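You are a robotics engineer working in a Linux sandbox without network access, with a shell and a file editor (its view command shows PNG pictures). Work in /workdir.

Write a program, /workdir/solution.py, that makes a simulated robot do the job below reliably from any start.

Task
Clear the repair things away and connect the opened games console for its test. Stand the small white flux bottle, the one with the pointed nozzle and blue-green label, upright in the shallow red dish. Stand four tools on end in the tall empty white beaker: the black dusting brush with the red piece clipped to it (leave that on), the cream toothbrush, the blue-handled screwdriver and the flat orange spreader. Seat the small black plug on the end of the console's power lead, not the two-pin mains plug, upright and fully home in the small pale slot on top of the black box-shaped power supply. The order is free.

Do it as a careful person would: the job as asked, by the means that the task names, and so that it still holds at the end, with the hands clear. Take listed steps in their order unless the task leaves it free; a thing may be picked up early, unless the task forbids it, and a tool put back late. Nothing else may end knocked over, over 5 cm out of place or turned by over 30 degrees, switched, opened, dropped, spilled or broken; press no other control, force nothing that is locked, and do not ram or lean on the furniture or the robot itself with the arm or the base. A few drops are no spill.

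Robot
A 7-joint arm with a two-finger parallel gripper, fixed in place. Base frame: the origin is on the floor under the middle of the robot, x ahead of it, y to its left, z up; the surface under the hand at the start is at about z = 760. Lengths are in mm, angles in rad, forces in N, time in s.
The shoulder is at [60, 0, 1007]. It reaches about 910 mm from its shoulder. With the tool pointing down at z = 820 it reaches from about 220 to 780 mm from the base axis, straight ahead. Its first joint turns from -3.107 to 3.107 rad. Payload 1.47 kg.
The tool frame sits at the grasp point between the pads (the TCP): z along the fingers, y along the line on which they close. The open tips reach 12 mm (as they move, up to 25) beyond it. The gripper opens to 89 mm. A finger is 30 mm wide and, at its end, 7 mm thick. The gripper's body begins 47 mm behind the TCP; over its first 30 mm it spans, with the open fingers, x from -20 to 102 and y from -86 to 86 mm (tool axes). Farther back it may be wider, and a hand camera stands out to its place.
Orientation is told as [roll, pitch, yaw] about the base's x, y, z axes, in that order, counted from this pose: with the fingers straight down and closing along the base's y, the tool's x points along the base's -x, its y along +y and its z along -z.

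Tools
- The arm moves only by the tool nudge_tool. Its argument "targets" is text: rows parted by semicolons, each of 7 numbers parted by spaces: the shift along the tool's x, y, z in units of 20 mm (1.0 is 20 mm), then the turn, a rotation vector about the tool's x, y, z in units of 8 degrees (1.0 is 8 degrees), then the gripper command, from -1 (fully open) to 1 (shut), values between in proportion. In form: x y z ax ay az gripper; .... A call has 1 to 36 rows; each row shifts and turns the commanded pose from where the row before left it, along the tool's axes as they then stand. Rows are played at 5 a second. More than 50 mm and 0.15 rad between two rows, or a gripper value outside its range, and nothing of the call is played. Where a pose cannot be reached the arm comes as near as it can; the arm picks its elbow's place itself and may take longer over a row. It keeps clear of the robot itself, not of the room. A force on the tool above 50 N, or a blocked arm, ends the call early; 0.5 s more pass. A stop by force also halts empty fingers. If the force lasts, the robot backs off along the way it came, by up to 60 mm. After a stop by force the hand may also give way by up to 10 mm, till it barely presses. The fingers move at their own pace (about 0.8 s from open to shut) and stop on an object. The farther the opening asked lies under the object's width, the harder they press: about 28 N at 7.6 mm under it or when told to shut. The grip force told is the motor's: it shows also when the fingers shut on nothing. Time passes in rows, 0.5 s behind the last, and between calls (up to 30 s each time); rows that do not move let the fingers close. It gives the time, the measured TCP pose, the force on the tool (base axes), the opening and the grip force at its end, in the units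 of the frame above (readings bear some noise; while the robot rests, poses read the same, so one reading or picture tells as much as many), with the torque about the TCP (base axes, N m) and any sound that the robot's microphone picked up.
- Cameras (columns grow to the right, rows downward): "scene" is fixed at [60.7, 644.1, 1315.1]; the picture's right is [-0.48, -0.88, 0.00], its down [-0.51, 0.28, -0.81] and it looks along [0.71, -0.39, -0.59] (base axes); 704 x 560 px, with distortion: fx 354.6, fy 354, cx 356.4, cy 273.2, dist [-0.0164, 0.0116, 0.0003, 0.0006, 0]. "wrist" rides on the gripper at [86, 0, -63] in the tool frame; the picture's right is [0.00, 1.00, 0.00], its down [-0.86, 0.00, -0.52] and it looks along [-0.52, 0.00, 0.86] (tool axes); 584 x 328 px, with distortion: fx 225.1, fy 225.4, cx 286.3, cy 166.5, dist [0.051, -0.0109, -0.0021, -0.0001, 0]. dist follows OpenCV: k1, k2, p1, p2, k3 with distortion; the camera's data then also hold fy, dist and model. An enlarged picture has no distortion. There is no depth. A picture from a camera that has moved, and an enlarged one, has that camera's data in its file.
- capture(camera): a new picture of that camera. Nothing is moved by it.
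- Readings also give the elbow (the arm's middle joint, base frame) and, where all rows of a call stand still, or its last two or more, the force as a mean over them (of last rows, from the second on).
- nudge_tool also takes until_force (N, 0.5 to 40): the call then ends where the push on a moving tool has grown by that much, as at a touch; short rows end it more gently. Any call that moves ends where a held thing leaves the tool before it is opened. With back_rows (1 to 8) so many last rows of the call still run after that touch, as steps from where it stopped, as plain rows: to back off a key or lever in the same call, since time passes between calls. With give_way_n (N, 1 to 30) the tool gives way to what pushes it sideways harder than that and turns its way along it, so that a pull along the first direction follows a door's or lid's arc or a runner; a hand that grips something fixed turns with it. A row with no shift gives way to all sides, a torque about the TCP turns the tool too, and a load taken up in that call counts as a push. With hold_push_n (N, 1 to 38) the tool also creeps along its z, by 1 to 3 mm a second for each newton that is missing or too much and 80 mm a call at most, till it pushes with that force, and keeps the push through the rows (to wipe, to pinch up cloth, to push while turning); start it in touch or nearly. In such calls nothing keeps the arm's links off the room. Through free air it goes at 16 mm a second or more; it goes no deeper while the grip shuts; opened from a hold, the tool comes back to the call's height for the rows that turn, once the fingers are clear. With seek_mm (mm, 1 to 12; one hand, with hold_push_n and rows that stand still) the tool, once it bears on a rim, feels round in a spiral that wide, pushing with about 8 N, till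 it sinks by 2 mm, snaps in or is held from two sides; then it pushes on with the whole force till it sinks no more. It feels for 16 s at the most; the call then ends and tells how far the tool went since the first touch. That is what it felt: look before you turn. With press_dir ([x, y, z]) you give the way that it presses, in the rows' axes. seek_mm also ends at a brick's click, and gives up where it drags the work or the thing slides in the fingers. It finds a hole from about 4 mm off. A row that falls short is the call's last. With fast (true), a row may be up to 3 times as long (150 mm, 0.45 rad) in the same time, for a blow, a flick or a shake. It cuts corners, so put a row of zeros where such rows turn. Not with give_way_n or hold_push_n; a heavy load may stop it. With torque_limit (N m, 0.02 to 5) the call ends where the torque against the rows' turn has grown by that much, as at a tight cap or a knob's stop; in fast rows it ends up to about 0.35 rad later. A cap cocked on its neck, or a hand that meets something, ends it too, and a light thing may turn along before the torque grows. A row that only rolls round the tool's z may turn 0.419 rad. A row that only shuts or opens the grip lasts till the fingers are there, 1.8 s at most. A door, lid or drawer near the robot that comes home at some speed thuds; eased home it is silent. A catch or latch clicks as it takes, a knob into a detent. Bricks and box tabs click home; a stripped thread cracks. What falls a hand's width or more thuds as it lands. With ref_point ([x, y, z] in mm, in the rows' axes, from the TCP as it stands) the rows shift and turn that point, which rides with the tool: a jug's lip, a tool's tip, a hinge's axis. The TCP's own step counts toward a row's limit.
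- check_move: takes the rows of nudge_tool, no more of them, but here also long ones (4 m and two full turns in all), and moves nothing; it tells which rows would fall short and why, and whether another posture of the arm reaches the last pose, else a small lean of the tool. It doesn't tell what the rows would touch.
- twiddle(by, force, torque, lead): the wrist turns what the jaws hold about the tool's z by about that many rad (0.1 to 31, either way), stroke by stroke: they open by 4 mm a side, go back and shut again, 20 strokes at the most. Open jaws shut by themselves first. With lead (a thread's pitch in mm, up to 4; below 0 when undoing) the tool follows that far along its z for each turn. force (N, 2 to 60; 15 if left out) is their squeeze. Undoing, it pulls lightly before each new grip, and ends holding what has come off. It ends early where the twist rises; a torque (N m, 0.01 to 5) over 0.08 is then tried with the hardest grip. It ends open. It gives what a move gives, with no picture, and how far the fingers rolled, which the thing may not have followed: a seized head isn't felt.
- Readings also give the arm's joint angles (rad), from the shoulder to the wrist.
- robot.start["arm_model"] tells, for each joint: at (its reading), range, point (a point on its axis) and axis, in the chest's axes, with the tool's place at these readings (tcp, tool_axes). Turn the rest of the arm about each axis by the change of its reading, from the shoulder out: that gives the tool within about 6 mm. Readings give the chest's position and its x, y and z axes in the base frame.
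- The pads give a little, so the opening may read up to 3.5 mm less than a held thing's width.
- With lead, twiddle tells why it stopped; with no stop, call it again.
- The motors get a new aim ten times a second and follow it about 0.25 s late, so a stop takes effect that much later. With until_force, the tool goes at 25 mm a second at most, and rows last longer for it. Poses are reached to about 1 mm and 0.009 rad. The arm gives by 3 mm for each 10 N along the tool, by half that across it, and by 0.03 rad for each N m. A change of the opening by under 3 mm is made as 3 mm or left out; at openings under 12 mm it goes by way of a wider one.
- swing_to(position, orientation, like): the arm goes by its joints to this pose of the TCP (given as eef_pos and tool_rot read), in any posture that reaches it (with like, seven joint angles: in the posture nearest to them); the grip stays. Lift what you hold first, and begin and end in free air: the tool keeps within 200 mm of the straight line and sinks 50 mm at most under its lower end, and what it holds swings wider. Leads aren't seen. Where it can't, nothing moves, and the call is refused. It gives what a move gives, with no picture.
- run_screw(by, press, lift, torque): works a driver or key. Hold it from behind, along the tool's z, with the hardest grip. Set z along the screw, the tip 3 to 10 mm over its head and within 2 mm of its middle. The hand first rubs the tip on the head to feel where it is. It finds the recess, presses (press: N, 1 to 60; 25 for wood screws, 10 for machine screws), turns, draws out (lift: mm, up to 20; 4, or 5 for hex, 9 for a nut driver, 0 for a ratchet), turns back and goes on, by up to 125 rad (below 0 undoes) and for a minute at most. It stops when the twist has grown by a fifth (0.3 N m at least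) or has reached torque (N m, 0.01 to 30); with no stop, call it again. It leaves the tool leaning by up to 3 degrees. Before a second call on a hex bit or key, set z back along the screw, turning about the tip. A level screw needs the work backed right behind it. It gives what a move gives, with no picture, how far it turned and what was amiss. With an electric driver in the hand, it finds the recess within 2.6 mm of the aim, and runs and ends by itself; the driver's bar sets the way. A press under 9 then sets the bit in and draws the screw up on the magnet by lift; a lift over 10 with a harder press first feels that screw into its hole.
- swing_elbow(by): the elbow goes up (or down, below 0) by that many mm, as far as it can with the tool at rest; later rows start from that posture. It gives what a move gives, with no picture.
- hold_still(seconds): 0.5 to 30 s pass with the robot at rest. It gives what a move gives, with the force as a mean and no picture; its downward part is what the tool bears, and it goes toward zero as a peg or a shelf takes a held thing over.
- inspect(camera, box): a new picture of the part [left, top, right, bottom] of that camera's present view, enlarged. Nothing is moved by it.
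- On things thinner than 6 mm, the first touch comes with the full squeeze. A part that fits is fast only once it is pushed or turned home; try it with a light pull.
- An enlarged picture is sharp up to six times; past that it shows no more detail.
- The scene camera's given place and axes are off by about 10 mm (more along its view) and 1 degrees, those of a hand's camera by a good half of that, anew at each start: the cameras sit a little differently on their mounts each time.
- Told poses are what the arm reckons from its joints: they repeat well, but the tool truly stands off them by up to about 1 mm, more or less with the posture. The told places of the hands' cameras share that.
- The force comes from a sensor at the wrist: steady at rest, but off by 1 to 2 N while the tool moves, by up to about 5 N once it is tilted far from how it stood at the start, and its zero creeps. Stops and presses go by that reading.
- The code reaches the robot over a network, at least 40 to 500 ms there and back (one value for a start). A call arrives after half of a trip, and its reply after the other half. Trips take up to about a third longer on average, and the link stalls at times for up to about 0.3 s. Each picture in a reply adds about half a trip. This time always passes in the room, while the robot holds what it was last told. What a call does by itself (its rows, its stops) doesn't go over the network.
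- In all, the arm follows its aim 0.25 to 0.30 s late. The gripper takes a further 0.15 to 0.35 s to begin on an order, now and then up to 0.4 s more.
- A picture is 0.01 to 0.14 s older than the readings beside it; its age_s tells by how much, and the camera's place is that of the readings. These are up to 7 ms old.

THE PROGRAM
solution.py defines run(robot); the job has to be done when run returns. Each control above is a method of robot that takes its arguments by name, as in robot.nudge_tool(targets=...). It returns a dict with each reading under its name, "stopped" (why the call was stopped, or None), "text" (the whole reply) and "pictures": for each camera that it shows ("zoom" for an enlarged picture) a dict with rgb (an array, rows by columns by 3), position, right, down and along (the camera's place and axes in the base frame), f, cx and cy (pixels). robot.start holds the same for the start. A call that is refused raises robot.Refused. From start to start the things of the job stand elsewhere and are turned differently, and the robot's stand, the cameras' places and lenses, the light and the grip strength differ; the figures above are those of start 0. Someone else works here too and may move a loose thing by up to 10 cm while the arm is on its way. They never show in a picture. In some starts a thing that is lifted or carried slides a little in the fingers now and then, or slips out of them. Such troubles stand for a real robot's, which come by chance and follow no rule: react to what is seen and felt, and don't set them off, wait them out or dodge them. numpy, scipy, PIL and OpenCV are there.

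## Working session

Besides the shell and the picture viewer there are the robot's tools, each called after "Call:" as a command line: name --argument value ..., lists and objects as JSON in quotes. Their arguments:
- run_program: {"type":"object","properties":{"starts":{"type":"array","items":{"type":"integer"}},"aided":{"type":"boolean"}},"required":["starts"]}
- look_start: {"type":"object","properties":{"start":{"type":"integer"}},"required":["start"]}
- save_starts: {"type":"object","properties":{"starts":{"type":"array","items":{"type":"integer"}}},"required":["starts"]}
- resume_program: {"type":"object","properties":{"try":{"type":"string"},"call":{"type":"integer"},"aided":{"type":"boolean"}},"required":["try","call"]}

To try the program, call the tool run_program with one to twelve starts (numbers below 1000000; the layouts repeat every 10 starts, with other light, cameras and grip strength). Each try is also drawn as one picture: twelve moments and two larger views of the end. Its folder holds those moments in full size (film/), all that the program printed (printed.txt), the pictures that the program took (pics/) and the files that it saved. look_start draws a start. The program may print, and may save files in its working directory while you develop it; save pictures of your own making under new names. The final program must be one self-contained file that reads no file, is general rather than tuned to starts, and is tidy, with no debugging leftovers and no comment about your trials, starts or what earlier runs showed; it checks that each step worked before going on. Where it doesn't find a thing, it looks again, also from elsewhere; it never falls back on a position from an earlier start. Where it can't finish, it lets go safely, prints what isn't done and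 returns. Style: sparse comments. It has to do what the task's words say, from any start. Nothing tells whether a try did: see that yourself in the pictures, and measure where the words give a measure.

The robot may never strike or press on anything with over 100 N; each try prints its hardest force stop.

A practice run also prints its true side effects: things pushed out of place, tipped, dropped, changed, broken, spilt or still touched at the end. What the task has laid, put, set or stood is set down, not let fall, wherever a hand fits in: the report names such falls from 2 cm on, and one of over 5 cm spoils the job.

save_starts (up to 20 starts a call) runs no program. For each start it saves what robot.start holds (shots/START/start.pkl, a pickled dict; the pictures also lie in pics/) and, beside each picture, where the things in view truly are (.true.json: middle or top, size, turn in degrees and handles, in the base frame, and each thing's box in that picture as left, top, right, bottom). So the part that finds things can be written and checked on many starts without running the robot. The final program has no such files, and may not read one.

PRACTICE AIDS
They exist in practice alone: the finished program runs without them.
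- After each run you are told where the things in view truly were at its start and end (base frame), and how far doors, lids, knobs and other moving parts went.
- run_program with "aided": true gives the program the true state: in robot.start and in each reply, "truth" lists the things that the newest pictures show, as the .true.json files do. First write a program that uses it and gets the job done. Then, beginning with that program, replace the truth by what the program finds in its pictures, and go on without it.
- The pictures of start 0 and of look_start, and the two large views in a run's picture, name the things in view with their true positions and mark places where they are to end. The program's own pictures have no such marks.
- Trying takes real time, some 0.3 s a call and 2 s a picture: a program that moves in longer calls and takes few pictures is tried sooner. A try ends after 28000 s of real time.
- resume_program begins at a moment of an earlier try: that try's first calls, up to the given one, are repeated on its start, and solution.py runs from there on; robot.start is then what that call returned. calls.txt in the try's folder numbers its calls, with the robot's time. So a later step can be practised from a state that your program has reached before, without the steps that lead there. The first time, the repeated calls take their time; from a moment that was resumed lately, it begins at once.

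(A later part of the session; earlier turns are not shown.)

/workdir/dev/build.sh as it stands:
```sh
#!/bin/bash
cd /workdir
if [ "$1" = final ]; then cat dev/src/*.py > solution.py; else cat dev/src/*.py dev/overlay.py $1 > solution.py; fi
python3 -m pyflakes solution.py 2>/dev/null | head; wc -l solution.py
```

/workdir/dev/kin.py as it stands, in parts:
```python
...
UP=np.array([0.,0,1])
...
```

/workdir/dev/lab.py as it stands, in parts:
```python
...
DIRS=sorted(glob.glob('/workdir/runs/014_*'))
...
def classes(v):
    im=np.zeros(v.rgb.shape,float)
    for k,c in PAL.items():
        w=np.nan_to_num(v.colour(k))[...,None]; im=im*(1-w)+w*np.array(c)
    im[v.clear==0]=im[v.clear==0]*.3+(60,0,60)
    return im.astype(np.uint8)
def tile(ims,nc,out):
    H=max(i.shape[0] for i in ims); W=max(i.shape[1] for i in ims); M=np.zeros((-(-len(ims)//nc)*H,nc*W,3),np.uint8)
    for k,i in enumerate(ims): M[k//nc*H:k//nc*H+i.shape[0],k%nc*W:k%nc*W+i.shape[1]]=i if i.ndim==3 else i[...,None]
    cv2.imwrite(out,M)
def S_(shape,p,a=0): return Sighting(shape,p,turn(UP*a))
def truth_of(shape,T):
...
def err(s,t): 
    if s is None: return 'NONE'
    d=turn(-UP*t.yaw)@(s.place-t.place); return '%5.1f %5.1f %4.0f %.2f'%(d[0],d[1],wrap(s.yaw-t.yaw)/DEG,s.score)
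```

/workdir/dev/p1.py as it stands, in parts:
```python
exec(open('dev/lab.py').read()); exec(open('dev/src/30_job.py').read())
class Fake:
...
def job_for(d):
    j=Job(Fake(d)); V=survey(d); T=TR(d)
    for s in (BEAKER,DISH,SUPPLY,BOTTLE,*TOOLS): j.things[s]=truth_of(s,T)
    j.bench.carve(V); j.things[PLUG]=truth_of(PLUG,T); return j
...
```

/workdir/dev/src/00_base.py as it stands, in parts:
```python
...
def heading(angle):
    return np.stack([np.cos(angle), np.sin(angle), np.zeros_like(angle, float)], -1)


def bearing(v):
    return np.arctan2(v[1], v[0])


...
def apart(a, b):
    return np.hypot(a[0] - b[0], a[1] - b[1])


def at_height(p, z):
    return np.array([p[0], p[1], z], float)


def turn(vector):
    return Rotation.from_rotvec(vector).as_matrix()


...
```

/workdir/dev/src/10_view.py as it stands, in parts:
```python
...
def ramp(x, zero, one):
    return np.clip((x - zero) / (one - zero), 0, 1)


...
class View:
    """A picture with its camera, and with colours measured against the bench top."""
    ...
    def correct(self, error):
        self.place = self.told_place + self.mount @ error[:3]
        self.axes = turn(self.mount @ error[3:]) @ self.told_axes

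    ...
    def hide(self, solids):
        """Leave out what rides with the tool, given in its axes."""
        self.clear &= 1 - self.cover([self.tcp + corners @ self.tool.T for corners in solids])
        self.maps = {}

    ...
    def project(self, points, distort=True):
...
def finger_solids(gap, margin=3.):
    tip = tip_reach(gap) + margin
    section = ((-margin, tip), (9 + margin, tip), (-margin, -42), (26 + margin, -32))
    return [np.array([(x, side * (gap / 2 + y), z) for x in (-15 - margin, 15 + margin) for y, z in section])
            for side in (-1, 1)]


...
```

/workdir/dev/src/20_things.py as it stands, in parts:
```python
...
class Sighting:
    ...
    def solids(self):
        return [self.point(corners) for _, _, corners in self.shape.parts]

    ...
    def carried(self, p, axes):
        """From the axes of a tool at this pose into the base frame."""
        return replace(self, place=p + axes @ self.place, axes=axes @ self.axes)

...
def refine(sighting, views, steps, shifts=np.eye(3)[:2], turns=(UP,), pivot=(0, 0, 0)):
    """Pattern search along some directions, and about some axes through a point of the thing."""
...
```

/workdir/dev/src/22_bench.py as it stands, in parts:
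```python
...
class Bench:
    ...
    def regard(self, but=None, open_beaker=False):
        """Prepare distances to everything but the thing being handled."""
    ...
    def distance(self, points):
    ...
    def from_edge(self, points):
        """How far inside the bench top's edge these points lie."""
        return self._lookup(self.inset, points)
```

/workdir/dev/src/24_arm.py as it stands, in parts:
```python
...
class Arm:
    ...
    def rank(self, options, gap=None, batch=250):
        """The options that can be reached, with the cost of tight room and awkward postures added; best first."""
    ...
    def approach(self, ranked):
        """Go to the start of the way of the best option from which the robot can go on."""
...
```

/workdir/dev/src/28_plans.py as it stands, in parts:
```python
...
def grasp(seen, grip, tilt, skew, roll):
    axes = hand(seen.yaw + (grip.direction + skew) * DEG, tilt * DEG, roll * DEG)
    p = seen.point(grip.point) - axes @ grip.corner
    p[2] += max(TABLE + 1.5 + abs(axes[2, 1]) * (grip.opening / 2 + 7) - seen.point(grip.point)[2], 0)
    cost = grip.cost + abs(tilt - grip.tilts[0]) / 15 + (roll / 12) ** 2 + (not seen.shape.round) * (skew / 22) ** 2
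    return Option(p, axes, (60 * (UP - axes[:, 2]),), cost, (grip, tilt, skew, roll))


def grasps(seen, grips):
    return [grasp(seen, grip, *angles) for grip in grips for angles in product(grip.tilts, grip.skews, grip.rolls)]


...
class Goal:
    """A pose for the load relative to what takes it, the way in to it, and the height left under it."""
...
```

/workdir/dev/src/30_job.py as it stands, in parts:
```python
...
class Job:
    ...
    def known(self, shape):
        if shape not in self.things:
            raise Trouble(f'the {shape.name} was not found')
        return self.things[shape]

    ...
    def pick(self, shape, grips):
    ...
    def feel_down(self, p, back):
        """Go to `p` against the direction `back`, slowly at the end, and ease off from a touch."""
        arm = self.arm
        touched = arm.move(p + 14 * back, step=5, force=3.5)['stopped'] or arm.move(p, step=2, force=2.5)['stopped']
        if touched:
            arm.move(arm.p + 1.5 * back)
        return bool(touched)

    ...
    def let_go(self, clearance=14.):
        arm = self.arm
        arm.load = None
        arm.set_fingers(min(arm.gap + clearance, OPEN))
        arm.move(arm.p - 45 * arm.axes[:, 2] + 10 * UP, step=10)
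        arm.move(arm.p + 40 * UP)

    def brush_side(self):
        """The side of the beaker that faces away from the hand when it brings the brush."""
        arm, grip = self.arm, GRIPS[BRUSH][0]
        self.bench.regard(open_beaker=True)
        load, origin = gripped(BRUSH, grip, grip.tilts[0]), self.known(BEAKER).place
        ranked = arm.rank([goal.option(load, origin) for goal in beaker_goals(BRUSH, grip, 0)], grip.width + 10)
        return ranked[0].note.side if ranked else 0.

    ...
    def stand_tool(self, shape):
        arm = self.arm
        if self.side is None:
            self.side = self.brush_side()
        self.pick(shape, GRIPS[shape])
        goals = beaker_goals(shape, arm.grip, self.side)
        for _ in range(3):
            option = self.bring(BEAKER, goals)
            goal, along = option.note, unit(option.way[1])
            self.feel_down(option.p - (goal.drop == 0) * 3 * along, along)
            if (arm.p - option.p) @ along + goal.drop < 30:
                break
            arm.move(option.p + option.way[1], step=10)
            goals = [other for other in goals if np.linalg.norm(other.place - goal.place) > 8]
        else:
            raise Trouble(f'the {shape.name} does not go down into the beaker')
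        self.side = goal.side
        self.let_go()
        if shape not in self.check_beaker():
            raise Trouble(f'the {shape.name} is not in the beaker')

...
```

```bash
cd /workdir/dev/src; python3 - <<'E'
s=open('30_job.py').read()
s=s.replace('''    def brush_side(self):''','''    def put_down(self):
        """Lay the load on a free patch of the bench where it is easy to take again."""
        arm, bench, shape = self.arm, self.bench, self.arm.load.shape
        bench.regard()
        grip, spots = GRIPS[shape][0], []
        for radius, azimuth, swerve in product(range(300, 661, 45), np.arange(-60, 85, 6) * DEG, (0, -.6, .6)):
            seen = Sighting(shape, at_height(SHOULDER + radius * heading(azimuth), TABLE), turn(UP * (azimuth + swerve)))
            balls = seen.balls()
            room = np.minimum(bench.distance(balls[:, :3]), bench.from_edge(balls[:, :3]) - 40) - balls[:, 3]
            if room.min() > 15:
                cost = apart(seen.place, arm.p) / 250 + 2 * ramp(room.min(), 60, 15) + abs(swerve)
                spots.append(replace(grasp(seen, grip, grip.tilts[0], 0, 0), cost=cost, note=seen))
        goals = [Goal(spot.note.place, spot.note.axes, 60 * UP, spot.cost)
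                 for spot in arm.rank(spots, grip.opening, batch=len(spots))]
        option = arm.approach(arm.rank([goal.option(arm.load, 0, stand_off=0) for goal in goals], arm.grip.opening))
        self.feel_down(option.p - 6 * UP, UP)
        self.things[shape] = Sighting(shape, option.note.place, option.note.axes)
        self.let_go(22)

    def turn_if_awkward(self, shape):
        """Lay a tool down elsewhere first if the hand cannot take it well by its end."""
        self.bench.regard(but=shape)
        direct, turning = (min([HOPELESS] + [o.cost for o in self.arm.rank(grasps(self.known(shape), grips[shape]), 48)])
                           for grips in (GRIPS, TURNING_GRIPS))
        if direct > max(3.5, turning + 1.5):
            self.pick(shape, TURNING_GRIPS[shape])
            self.put_down()

    def brush_side(self):''')
s=s.replace("""        self.pick(shape, GRIPS[shape])
        goals = beaker""","""        self.turn_if_awkward(shape)
        self.pick(shape, GRIPS[shape])
        goals = beaker""")
open('30_job.py','w').write(s)
E
cd /workdir; cat > dev/p2.py <<'E'
__name__='x'; exec(open('dev/p1.py').read())
for d in DIRS:
    j=job_for(d); a=j.arm
    for s in (SPREADER,SCREWDRIVER,TOOTHBRUSH):
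        j.bench.regard(but=s); r=a.rank(grasps(j.things[s],GRIPS[s]),48); t=a.rank(grasps(j.things[s],TURNING_GRIPS[s]),48)
        if not r or r[0].cost>2.5: print(d[-7:],s.name,j.things[s].place[:2],'yaw %.0f r %.0f az %.0f'%(j.things[s].yaw/DEG,apart(j.things[s].place,SHOULDER),bearing(j.things[s].place-SHOULDER)/DEG),r and r[0].cost,t and (t[0].cost,t[0].note[0].direction,t[0].note[1:]))
E
python3 dev/p2.py; dev/build.sh
```

```text
start20 toothbrush [349.  53.] yaw -104 r 294 az 10 2.896942666987175 (np.float64(0.12729816376622075), 0, (10, 0, 0))
start22 screwdriver [373. 607.] yaw 110 r 683 az 63 [] (np.float64(0.8214844730604998), 0, (10, 0, 10))
start25 spreader [298. 420.] yaw -122 r 483 az 60 2.807458081777214 (np.float64(0.20138019674576413), 180, (10, 0, 0))
start25 screwdriver [381. 760.] yaw 145 r 825 az 67 4.241899558792211 (np.float64(5.03104948595475), 0, (45, -30, -10))
start27 spreader [400. 184.] yaw -92 r 387 az 28 2.6105116408630265 (np.float64(0.31129435048884735), 180, (10, 0, 0))
start27 screwdriver [368. 595.] yaw -123 r 670 az 63 [] (np.float64(0.15284595003015808), 180, (10, 0, 0))
start28 spreader [331. 239.] yaw -146 r 361 az 41 2.7829807139987097 (np.float64(0.21166008415666468), 180, (10, 0, 0))
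start29 screwdriver [419. 496.] yaw 132 r 612 az 54 [] (np.float64(1.373465575463447), 0, (10, -10, -10))
1307 solution.py
```

Call:
run_program --starts '[23]' --aided true

```text
start 23: the program ran to its end; ended at 691 s after 351 calls; force stops 0; side effects: none; picture: runs/015_start23/film.png
truly, at the start (base frame, mm): flux bottle middle [442.0, 741.0, 803.0], turned -156.0 degrees; screw dish top [690.0, 110.0, 764.0], turned -90.0 degrees; dusting brush middle [818.0, 241.0, 769.0], turned -81.0 degrees; water beaker middle [364.0, -119.0, 825.0], turned -103.0 degrees; toothbrush middle [366.0, 493.0, 767.0], turned 37.0 degrees; torx screwdriver middle [406.0, 348.0, 767.0], turned -75.0 degrees; paste spreader middle [289.0, 133.0, 764.0], turned -111.0 degrees; console lead plug middle [688.0, 277.0, 771.0], turned -89.0 degrees; console power supply middle [560.0, 255.0, 784.0], turned 180.0 degrees; soldering station power key middle [640.0, 28.0, 846.0], slid to -0.0 (shut 0.0, open 2.0); soldering iron lead middle [530.0, -6.0, 769.0]; temperature dial middle [682.0, -24.0, 853.0], turned to -120.0 degrees (shut -120.0, open 120.0); soldering iron middle [657.0, -115.0, 800.0], turned 0.0 degrees
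truly, at the end (base frame, mm): flux bottle middle [689.0, 110.0, 807.0], turned 54.0 degrees; screw dish top [690.0, 110.0, 764.0], turned -90.0 degrees; dusting brush middle [743.0, 217.0, 769.0], turned -80.0 degrees; water beaker middle [364.0, -119.0, 825.0], turned -103.0 degrees; toothbrush middle [357.0, -86.0, 859.0], turned -81.0 degrees; torx screwdriver middle [361.0, -117.0, 818.0], turned 66.0 degrees; paste spreader middle [278.0, 136.0, 764.0], turned -115.0 degrees; console lead plug middle [688.0, 277.0, 771.0], turned -89.0 degrees; console power supply middle [560.0, 255.0, 784.0], turned 180.0 degrees; soldering iron lead middle [530.0, -6.0, 769.0]; soldering station power key middle [640.0, 28.0, 846.0], slid to -0.0 (shut 0.0, open 2.0); soldering iron middle [657.0, -115.0, 800.0], turned 0.0 degrees; temperature dial middle [682.0, -24.0, 853.0], turned to -120.0 degrees (shut -120.0, open 120.0); brass wool middle [620.0, -210.0, 782.0], slid to -0.0 (shut 0.0, open 12.0); brass wool tip cleaner middle [620.0, -210.0, 774.0], turned -90.0 degrees; soldering station middle [670.0, 0.0, 802.0], turned -90.0 degrees
truly, parts that move: soldering station power key slides from 0 (shut) to 2 (open) mm: -0 at the start, -0 to -0 on the way, -0 at the end; temperature dial turns from -120 (shut) to 120 (open) degrees: -120 at the start, -120 to -120 on the way, -120 at the end; brass wool slides from 0 (shut) to 12 (open) mm: -0 at the start, -0 to -0 on the way, -0 at the end; fume extractor key slides from 0 (shut) to 2 (open) mm: -0 at the start, -0 to -0 on the way, -0 at the end; 12 V key slides from 0 (shut) to 2 (open) mm: -0 at the start, -0 to -0 on the way, -0 at the end; cooling fan rotor turns from 0 (shut) to 360 (open) degrees: -0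 at the start, -0 to -0 on the way, -0 at the end; resistor box lid turns from 0 (shut) to 105 (open) degrees: -0 at the start, -0 to -0 on the way, -0 at the end; near box latch turns from 0 (shut) to 90 (open) degrees: -0 at the start, -0 to -0 on the way, -0 at the end
Trouble: the spreader does not stay in one place.
Trouble: the fingers did not close on the spreader.
Trouble: there is no clear way for the hand.
Trouble: there is no clear way for the hand.
Trouble: there is no clear way for the hand.
Trouble: there is no clear way for the hand.
Not done: spreader, brush, plug.
```

```bash
cd /workdir; grep -v "^    #" runs/015_start23/log.txt | grep -v "look v" | cut -c1-200 | awk '/^SURVEY/{s=1;print;next} /^[A-Z]/{s=0} !(s&&/find/)' | head -120
```

```text
SURVEY  (#0)
  camera_error([7]) -> [ 0.9  2.8 -7.4  0.   0.  -0. ]  [0.9s]
STAND_TOOL  spreader (#21)
  brush_side() -> 4.1887902047863905  [0.3s]
PICK  spreader (#21)
  chose opt [308.4 185.8 789.8] z[-0.14 -0.69 -0.71] cost 1.4 grip(-50, 0, 1.5) (45, 10, 0) q[ 0.9  0.3  0.   2.  -0.3  1.6  2.8] of 72 no. 0
  find(spreader [v8]) -> spreader@[289.  134.7 760. ] yaw 68 pitch -0 sc 0.66 TRUE [289.0, 133.0, 764.0] yaw -111.0 tilt 0 z [760.0, 769.0] [0.1s]
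  chose opt [269.2  81.3 789.8] z[ 0.14  0.69 -0.71] cost 1.1 grip(-50, 0, 1.5) (45, 10, 0) q[-0.7  0.  -0.   2.7 -2.4 -1.1  0.4] of 76 no. 0
  find(spreader [v9]) -> spreader@[289.  132.6 760. ] yaw -111 pitch -0 sc 0.79 TRUE [289.0, 133.0, 764.0] yaw -111.0 tilt 0 z [760.0, 769.0] [0.1s]
  chose opt [308.4 186.1 789.8] z[-0.14 -0.69 -0.71] cost 1.3 grip(-50, 0, 1.5) (45, 10, 0) q[ 0.9  0.3  0.   2.  -0.3  1.6  2.8] of 72 no. 0
  find(spreader [v10]) -> spreader@[289.  134.6 760. ] yaw 68 pitch -0 sc 0.65 TRUE [289.0, 133.0, 764.0] yaw -111.0 tilt 0 z [760.0, 769.0] [0.1s]
  chose opt [269.2  81.2 789.8] z[ 0.14  0.69 -0.71] cost 1.1 grip(-50, 0, 1.5) (45, 10, 0) q[-0.7  0.  -0.   2.7 -2.4 -1.1  0.4] of 76 no. 0
  find(spreader [v11]) -> spreader@[288.8 132.  760. ] yaw -111 pitch -0 sc 0.79 TRUE [289.0, 133.0, 764.0] yaw -111.0 tilt 0 z [760.0, 769.0] [0.1s]
  pick TROUBLE the spreader does not stay in one place
  stand_tool TROUBLE the spreader does not stay in one place
RECOVER  (#54)
SURVEY  (#56)
STAND_TOOL  spreader (#79)
PICK  spreader (#79)
  chose opt [270.5  78.9 789.8] z[ 0.02  0.71 -0.71] cost 2.0 grip(-50, 0, 1.5) (45, 20, 0) q[-0.5 -0.6 -0.1  2.9  0.7  1.3 -2.4] of 78 no. 5
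  find(spreader [v19]) -> spreader@[289.4 132.9 760. ] yaw -111 pitch -0 sc 0.81 TRUE [289.0, 133.0, 764.0] yaw -111.0 tilt 0 z [760.0, 769.0] [0.1s]
  chose opt [308.7 186.5 789.8] z[-0.14 -0.69 -0.71] cost 1.5 grip(-50, 0, 1.5) (45, 10, 0) q[ 0.9  0.3  0.   2.  -0.3  1.6  2.8] of 72 no. 0
  find(spreader [v20]) -> spreader@[288.6 134.3 760. ] yaw 69 pitch -0 sc 0.66 TRUE [289.0, 133.0, 764.0] yaw -111.0 tilt 0 z [760.0, 769.0] [0.1s]
  chose opt [269.2  80.7 789.8] z[ 0.14  0.69 -0.71] cost 1.1 grip(-50, 0, 1.5) (45, 10, 0) q[-0.7  0.  -0.   2.7 -2.4 -1.1  0.4] of 77 no. 0
  find(spreader [v21]) -> spreader@[290.7 136.9 760. ] yaw 69 pitch -0 sc 0.70 TRUE [289.0, 133.0, 764.0] yaw -111.0 tilt 0 z [760.0, 769.0] [0.1s]
  pick TROUBLE the fingers did not close on the spreader
  stand_tool TROUBLE the fingers did not close on the spreader
RECOVER  (#108)
SURVEY  (#110)
STAND_TOOL  screwdriver (#133)
PICK  screwdriver (#133)
  chose opt [390.7 408.4 789.8] z[ 0.18 -0.68 -0.71] cost 0.2 grip(-53, 0, 1.5) (45, 0, 0) q[ 1.2  0.9 -0.   1.  -0.5  1.9  2.5] of 35 no. 0
  find(screwdriver [v29]) -> screwdriver@[405.3 350.1 760. ] yaw -75 pitch -0 sc 0.89 TRUE [406.0, 348.0, 767.0] yaw -75.0 tilt 0 z [760.0, 775.0] [0.0s]
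  load screwdriver@[404.4 350.4 759.7] yaw -75 pitch 0 sc 0.00 -> screwdriver@[404.4 350.4 759.7] yaw -75 pitch 0 sc 0.00 turned 0.0 TRUE [406.0, 347.0, 767.0] yaw -74.0 tilt 0 z [760.0, 775.0]
BRING  beaker (#146)
  chose opt [ 366.1 -120.4  891.3] z[-0.58 -0.16 -0.8 ] cost 0.4 goal [-19.5  -3.6  67.6] drop 0 side 240 c0.0 q[-0.1  0.3  0.   1.5 -0.2  2.  -0.5] of 351 no. 0
  load screwdriver@[ 433.  -112.9  984. ] yaw 45 pitch 81 sc 0.00 -> screwdriver@[ 433.  -112.9  984. ] yaw 45 pitch 81 sc 0.00 turned 0.0 TRUE [441.0, -108.0, 982.0] yaw 50.0 tilt 82 z [916.0, 1048.0
  find(beaker [v31]) -> beaker@[ 370.1 -118.1  760. ] yaw 0 pitch -0 sc 0.63 TRUE [364.0, -119.0, 825.0] yaw -103.0 tilt 0 z [760.0, 890.0] [0.0s]
  bring(beaker) -> opt [ 371.7 -118.3  891.3] z[-0.58 -0.16 -0.8 ] cost 0.0 goal [-19.5  -3.6  67.6] drop 0 side 240 c0.0 qNone TRUE [364.0, -119.0, 825.0] yaw -103.0 tilt 0 z [760.0, 890.0] [0.4s]
  find(beaker [v32]) -> beaker@[ 364.8 -118.6  760. ] yaw 0 pitch -0 sc 0.72 TRUE [364.0, -119.0, 825.0] yaw -103.0 tilt 0 z [760.0, 890.0] [0.0s]
  check_beaker() -> [screwdriver]  [0.1s]
STAND_TOOL  brush (#161)
PICK  brush (#161)
  chose opt [753.3 229.5 786.1] z[ 0.49  0.12 -0.87] cost 0.2 grip(-37, 0, 2) (30, 4, 0) q[ 0.3  0.5  0.   1.7 -0.1  0.4  0.2] of 17 no. 0
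  find(brush [v33]) -> brush@[786.4 233.9 760. ] yaw 10 pitch -0 sc 0.60 TRUE [818.0, 241.0, 769.0] yaw -81.0 tilt 0 z [760.0, 779.0] [0.1s]
  load brush@[785.2 236.5 759.9] yaw 14 pitch 0 sc 0.00 -> brush@[785.2 236.5 759.9] yaw 14 pitch 0 sc 0.00 turned 0.0 TRUE [819.0, 241.0, 770.0] yaw -80.0 tilt 1 z [759.0, 781.0]
BRING  beaker (#172)
  bring TROUBLE there is no clear way for the hand
  stand_tool TROUBLE there is no clear way for the hand
RECOVER  (#172)
SURVEY  (#174)
STAND_TOOL  brush (#195)
PICK  brush (#195)
  chose opt [719.9 212.5 785.7] z[ 0.4   0.09 -0.91] cost 0.6 grip(-37, 0, 2) (24, -4, 0) q[ 0.3  0.5  0.   1.8 -0.1  0.5  0.2] of 14 no. 0
  find(brush [v42]) -> brush@[749.4 221.6 760. ] yaw 16 pitch -0 sc 0.65 TRUE [780.0, 232.0, 769.0] yaw -75.0 tilt 0 z [760.0, 779.0] [0.1s]
  load brush@[750.4 220.  761.1] yaw 12 pitch 0 sc 0.00 -> brush@[750.4 220.  761.1] yaw 12 pitch 0 sc 0.00 turned 0.0 TRUE [782.0, 230.0, 770.0] yaw -74.0 tilt 0 z [760.0, 779.0]
BRING  beaker (#206)
  bring TROUBLE there is no clear way for the hand
  stand_tool TROUBLE there is no clear way for the hand
RECOVER  (#206)
SURVEY  (#208)
SEAT_PLUG  plug (#229)
  ring_centre(v51 [621.5 255.  808. ]) -> [620.1 254.6 808. ]  [0.0s]
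  find(plug [v51]) -> plug@[736.6 216.8 760. ] yaw -159 pitch -0 sc 0.51 TRUE [688.0, 277.0, 771.0] yaw -89.0 tilt 11 z [759.0, 783.0] [0.1s]
PICK  plug (#232)
  pick TROUBLE there is no clear way for the hand
  seat_plug TROUBLE there is no clear way for the hand
RECOVER  (#233)
SURVEY  (#235)
SEAT_PLUG  plug (#255)
  ring_centre(v59 [621.7 255.1 808. ]) -> [619.9 254.3 808. ]  [0.0s]
  find(plug [v59]) -> plug@[736.4 216.6 760. ] yaw -157 pitch -0 sc 0.53 TRUE [688.0, 277.0, 771.0] yaw -89.0 tilt 11 z [759.0, 783.0] [0.1s]
PICK  plug (#258)
  pick TROUBLE there is no clear way for the hand
  seat_plug TROUBLE there is no clear way for the hand
RECOVER  (#259)
SURVEY  (#261)
STAND_BOTTLE  flux bottle (#281)
PICK  flux bottle (#281)
  chose opt [442.2 735.9 826.6] z[ 0.    0.62 -0.79] cost 0.1 grip(0, 0, 38) (38, 90, 0) q[ 1.   0.9 -0.   1.1  0.6  0.7 -0.9] of 18 no. 0
  find(flux bottle [v67]) -> flux bottle@[442.7 740.5 760. ] yaw 0 pitch -0 sc 0.97 TRUE [442.0, 741.0, 803.0] yaw -156.0 tilt 0 z [760.0, 846.0] [0.0s]
  load flux bottle@[443.1 740.6 759.9] yaw 90 pitch 0 sc 0.00 -> flux bottle@[443.1 740.6 759.9] yaw 90 pitch 0 sc 0.00 turned 0.0 TRUE [443.0, 741.0, 803.0] yaw -156.0 tilt 0 z [760.0, 846.0]
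BRING  dish (#294)
  chose opt [686.8 112.9 830.6] z[ 0.31 -0.53 -0.79] cost 0.2 goal [0. 0. 4.] drop 0.0 side 0 c0.0 q[ 0.6  0.6  0.   1.6 -0.7  1.2  2. ] of 10 no. 0
  load flux bottle@[633.5 204.5 823.6] yaw -60 pitch 0 sc 0.00 -> flux bottle@[633.5 204.5 823.6] yaw -60 pitch 0 sc 0.00 turned 0.0 TRUE [633.0, 205.0, 867.0] yaw 54.0 tilt 0 z [824.0, 910.0]
  find(dish [v69]) -> dish@[688.5 110.7 760. ] yaw 0 pitch -0 sc 0.92 TRUE [690.0, 110.0, 770.0] yaw -90.0 tilt 0 z [760.0, 779.0] [0.0s]
  bring(dish) -> opt [686.8 113.6 830.6] z[ 0.31 -0.53 -0.79] cost 0.0 goal [0. 0. 4.] drop 0.0 side 0 c0.0 qNone TRUE [690.0, 110.0, 770.0] yaw -90.0 tilt 0 z [760.0, 779.0] [0.2s]
  check_dish() -> True  [0.1s]
STAND_TOOL  toothbrush (#309)
PICK  toothbrush (#309)
  chose opt [297.4 440.2 789.8] z[ 0.56  0.43 -0.71] cost 0.1 grip(-80, 0, 1.5) (45, 0, 0) q[ 1.1 -0.1 -0.   2.6 -1.7  0.3  2. ] of 77 no. 0
  find(toothbrush [v71]) -> toothbrush@[367.1 493.4 760. ] yaw 38 pitch -0 sc 0.88 TRUE [366.0, 493.0, 767.0] yaw 37.0 tilt 0 z [760.0, 775.0] [0.1s]
  load toothbrush@[366.7 493.1 761.4] yaw 37 pitch -0 sc 0.00 -> toothbrush@[366.7 493.1 761.4] yaw 37 pitch -0 sc 0.00 turned 0.0 TRUE [367.0, 493.0, 768.0] yaw 37.0 tilt 1 z [760.0, 775.0]
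BRING  beaker (#320)
  chose opt [ 341.  -120.5  945.9] z[ 0.05  0.66 -0.75] cost 0.2 goal [-17.6  23.6  97.2] drop 0 side 0 c0.0 q[-1.  -0.  -0.   1.8  0.4  2.   0.6] of 506 no. 0
  load toothbrush@[ 328.  -194.9 1014.9] yaw -45 pitch 85 sc 0.00 -> toothbrush@[ 328.  -194.9 1014.9] yaw -45 pitch 85 sc 0.00 turned 0.0 TRUE [328.0, -201.0, 1015.0] yaw -46.0 tilt 86 z [920.0, 1110
  find(beaker [v73]) -> None TRUE [364.0, -119.0, 825.0] yaw -103.0 tilt 0 z [760.0, 890.0] [0.0s]
  find(beaker [v74, v73]) -> beaker@[ 364.2 -120.2  760. ] yaw 0 pitch -0 sc 0.69 TRUE [364.0, -119.0, 825.0] yaw -103.0 tilt 0 z [760.0, 890.0] [0.0s]
  chose opt [ 355.6 -111.9  946.5] z[ 0.02  0.64 -0.77] cost 0.1 goal [-6.4 30.  97. ] drop 0 side 0 c0.0 q[-0.9 -0.  -0.   1.7  0.4  2.   0.7] of 505 no. 0
  load toothbrush@[ 351.1 -185.8 1014.6] yaw -73 pitch 84 sc 0.00 -> toothbrush@[ 351.1 -185.8 1014.6] yaw -73 pitch 84 sc 0.00 turned 0.0 TRUE [350.0, -192.0, 1015.0] yaw -76.0 tilt 85 z [920.0, 1110
  find(beaker [v75]) -> None TRUE [364.0, -119.0, 825.0] yaw -103.0 tilt 0 z [760.0, 890.0] [0.0s]
  find(beaker [v76, v75]) -> beaker@[ 364.7 -119.9  760. ] yaw 0 pitch -0 sc 0.68 TRUE [364.0, -119.0, 825.0] yaw -103.0 tilt 0 z [760.0, 890.0] [0.0s]
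  chose opt [ 356.1 -111.6  946.5] z[ 0.02  0.64 -0.77] cost 0.1 goal [-6.4 30.  97. ] drop 0 side 0 c0.0 q[-0.9 -0.  -0.   1.7  0.4  2.   0.7] of 506 no. 0
  load toothbrush@[ 351.1 -186.1 1013.9] yaw -74 pitch 84 sc 0.00 -> toothbrush@[ 351.1 -186.1 1013.9] yaw -74 pitch 84 sc 0.00 turned 0.0 TRUE [351.0, -192.0, 1014.0] yaw -77.0 tilt 85 z [919.0, 1109
  find(beaker [v77]) -> beaker@[ 363.4 -114.3  760. ] yaw 0 pitch -0 sc 0.50 TRUE [364.0, -119.0, 825.0] yaw -103.0 tilt 0 z [760.0, 890.0] [0.0s]
  bring(beaker) -> opt [ 354.8 -106.   946.5] z[ 0.02  0.64 -0.77] cost 0.0 goal [-6.4 30.  97. ] drop 0 side 0 c0.0 qNone TRUE [364.0, -119.0, 825.0] yaw -103.0 tilt 0 z [760.0, 890.0] [2.1s]
  find(beaker [v78]) -> beaker@[ 364.2 -120.5  760. ] yaw 0 pitch -0 sc 0.71 TRUE [364.0, -119.0, 825.0] yaw -103.0 tilt 0 z [760.0, 890.0] [0.0s]
  check_beaker() -> [screwdriver, toothbrush]  [0.2s]
```

```bash
cd /workdir; cat >> dev/lab.py <<'E'
for f in sorted(glob.glob('/workdir/dev/src/[3-9]*.py')): exec(compile(open(f).read(),f,'exec'))
SH={s.name:s for s in globals().copy().values() if isinstance(s,Shape)}
def RV(run,n,hide_load=False):
    d=pickle.load(open(glob.glob('/workdir/runs/%s*/v%02d.pkl'%(run,n))[0],'rb')); v=View(d,d['tcp'],d['R'],d['white']); v.correct(d['err']); v.hide(finger_solids(d['gap'],1.5))
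    v.d=d; v.T=d['truth']; v.things={SH[k]:Sighting(SH[k],*t) for k,t in d['things'].items()}; v.load=d['load'] and Sighting(SH[d['load'][0]],*d['load'][1:]); v.label='%s v%d'%(run,n)
    if hide_load and v.load: v.hide(v.load.solids())
    return v
def draw(v,seen=(),im=None,colour=(0,255,0)):
    im=v.rgb[...,::-1].copy() if im is None else im
    for s in seen:
        if s is None: continue
        for c in s.solids(): cv2.polylines(im,[cv2.convexHull(np.round(v.project(c)*8).astype(np.int32))],True,colour,1,cv2.LINE_AA,3)
    cv2.putText(im,getattr(v,'label',''),(4,14),0,.5,(0,255,255),1); return im
E
cat > dev/show.py <<'E'
exec(open('/workdir/dev/lab.py').read())
ims=[]
for a in sys.argv[2:]:
    run,ns=a.split(':')
    for n in ns.split(','):
        c=n.endswith('c'); p=n.endswith('p'); v=RV(run,int(n.rstrip('cp')))
        ims.append(draw(v,[] if p else [v.load and v.load.carried(v.tcp,v.tool)],classes(v) if c else None))
tile(ims,int(sys.argv[1]),'/workdir/v/m.png')
E
python3 dev/show.py 3 015:8,9,30,31,32,32c,73,77,78,34,69,70
```

```text
(no output)
```

View /workdir/v/m.png

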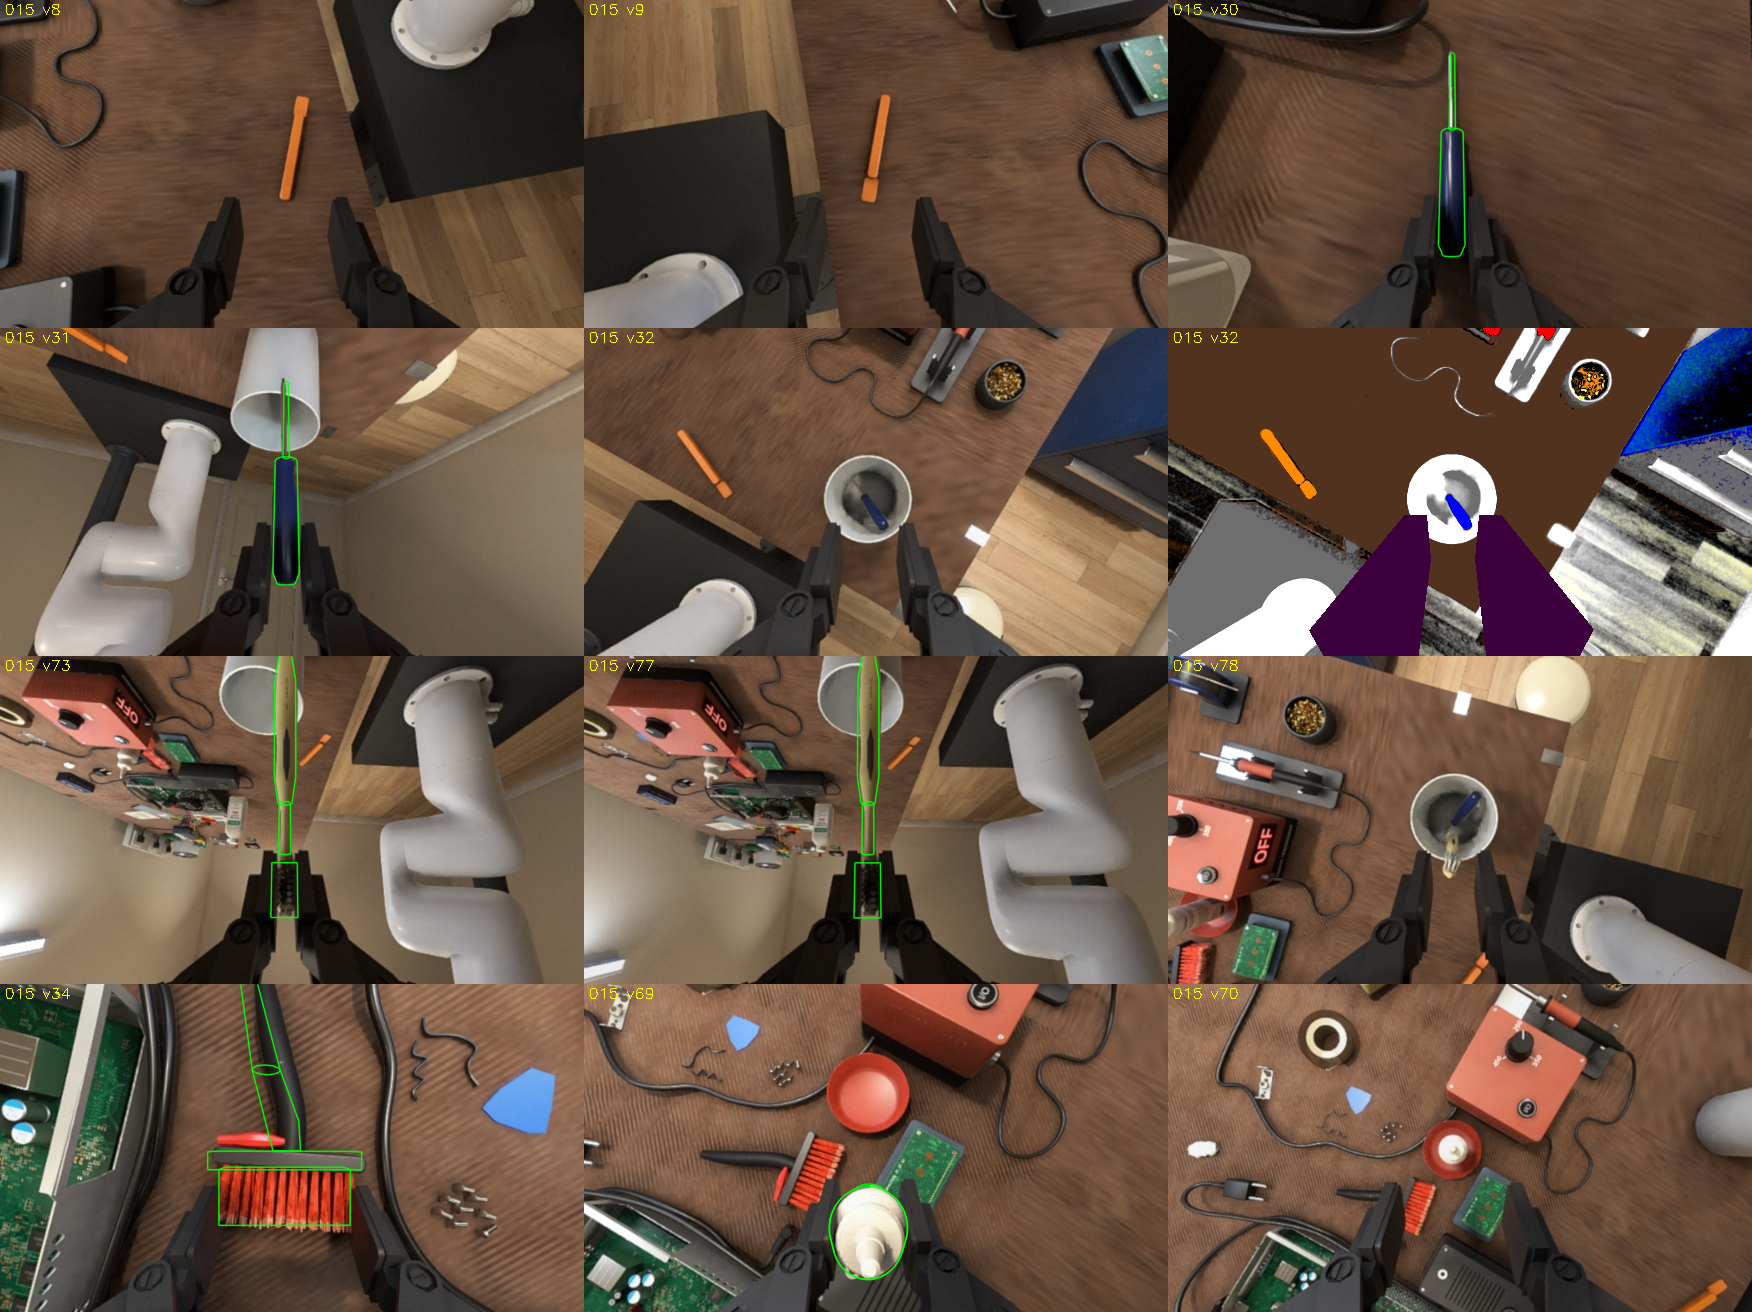

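```bash
cd /workdir; sed -n '/^BRING  beaker (#146)/,/^STAND_TOOL  brush/p' runs/015_start23/log.txt | grep "    #" | cut -c1-150; cat > dev/t10.py <<'E'
exec(open('dev/lab.py').read())
v=RV('015',32); print(v.T['torx screwdriver'])
ims=[]
for n in (8,9,10,20,21):
    v=RV('015',n); t=truth_of(SPREADER,v.T); out=[]
    for flip in (0,np.pi):
        s=S_(SPREADER,t.place,t.yaw+flip); a=refine(s,[v],(3,1.5)); b=refine(a,[v],(.8,.3)); out.append(b); print(n,flip>0,err(a,t),'|',err(b,t))
    c=v.project(t.place).astype(int); im=draw(v,out[:1])[max(c[1]-70,0):c[1]+70,c[0]-35:c[0]+35]; raw=v.rgb[max(c[1]-70,0):c[1]+70,c[0]-35:c[0]+35,::-1]
    if n in(8,9): ims+=[cv2.resize(x,None,fx=4,fy=4,interpolation=cv2.INTER_CUBIC) for x in (raw,im)]
ims.append(cv2.imread('runs/004_start4/paste_spreader.png'))
W=sum(i.shape[1] for i in ims); M=np.zeros((560,W,3),np.uint8); x=0
for i in ims: M[:i.shape[0],x:x+i.shape[1]]=i; x+=i.shape[1]
cv2.imwrite('v/m.png',M)
E
python3 dev/t10.py
```

```text
    #147 t290 swing [ 375.   422.4 1009.8] F[ 3.1 -1.5  1.2] gap 17.1
    #148 t293 swing [ 416.7  170.3 1047.5] F[ 2.4 -1.2 -0.1] gap 17.1
    #149 t296 swing [ 454.4 -109.5 1047.5] F[ 0.9 -0.9 -1. ] gap 17.1
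    #152 t299 nudge [ 354.1 -136.  1046.8] F[ 0.8 -0.8 -0.9] gap 17.1
    #153 t306 nudge!3.5 [ 369.4 -119.1  901.8] F[ 0.5 -0.9 -0.6] gap 17.1
    #154 t308 nudge!2.5 [ 371.  -119.1  894.1] F[ 0.4 -0.7 -0.2] gap 17.1 STOP stopped in row 6: the force on the tool changed by as much a
    #155 t309 nudge [ 370.8 -119.1  895.6] F[ 0.6 -1.  -1.2] gap 17.1
    #156 t312 nudge [ 371.  -119.2  896.1] F[ 0.6 -0.9 -0.7] gap 30.8
    #157 t314 nudge [ 396.  -111.8  941.6] F[ 0.6 -1.1 -0.7] gap 30.8
    #158 t315 nudge [ 396.6 -111.5  981.7] F[ 0.7 -1.3 -0.8] gap 30.8
    #159 t317 swing [ 365.1 -125.  1006.8] F[-1.3  0.  -0.4] gap 30.8
    #160 t319 swing [ 335.3 -138.  1031.9] F[-0.8  0.1  0.6] gap 30.8
{'name': 'torx screwdriver', 'centre': [361.0, -117.0, 818.0], 'size': [131.0, 17.0, 15.0], 'yaw': 66.0, 'tilt': 74, 'foot_top_z': [758.0, 878.0]}
8 False   1.9  -0.9    0 0.80 |   0.8  -0.8   -0 0.76
8 True  -1.4  -0.5 -180 0.73 |  -1.7  -0.6  179 0.66
9 False   0.0   0.0    0 0.84 |   0.9   0.0   -0 0.79
9 True   0.0   0.0 -180 0.74 |  -0.4   0.2 -180 0.68
10 False   0.0   0.0    0 0.80 |   0.3  -0.7   -0 0.76
10 True  -1.4  -0.5 -180 0.72 |  -1.7  -0.6  179 0.65
20 False   1.9  -0.9    0 0.81 |   0.5  -0.9   -0 0.76
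20 True  -1.4  -0.5 -180 0.73 |  -1.0  -0.7  179 0.66
21 False   0.0   0.0    0 0.85 |   0.1   0.4    0 0.79
21 True   0.0   0.0 -180 0.74 |   0.7   0.3 -180 0.68
```

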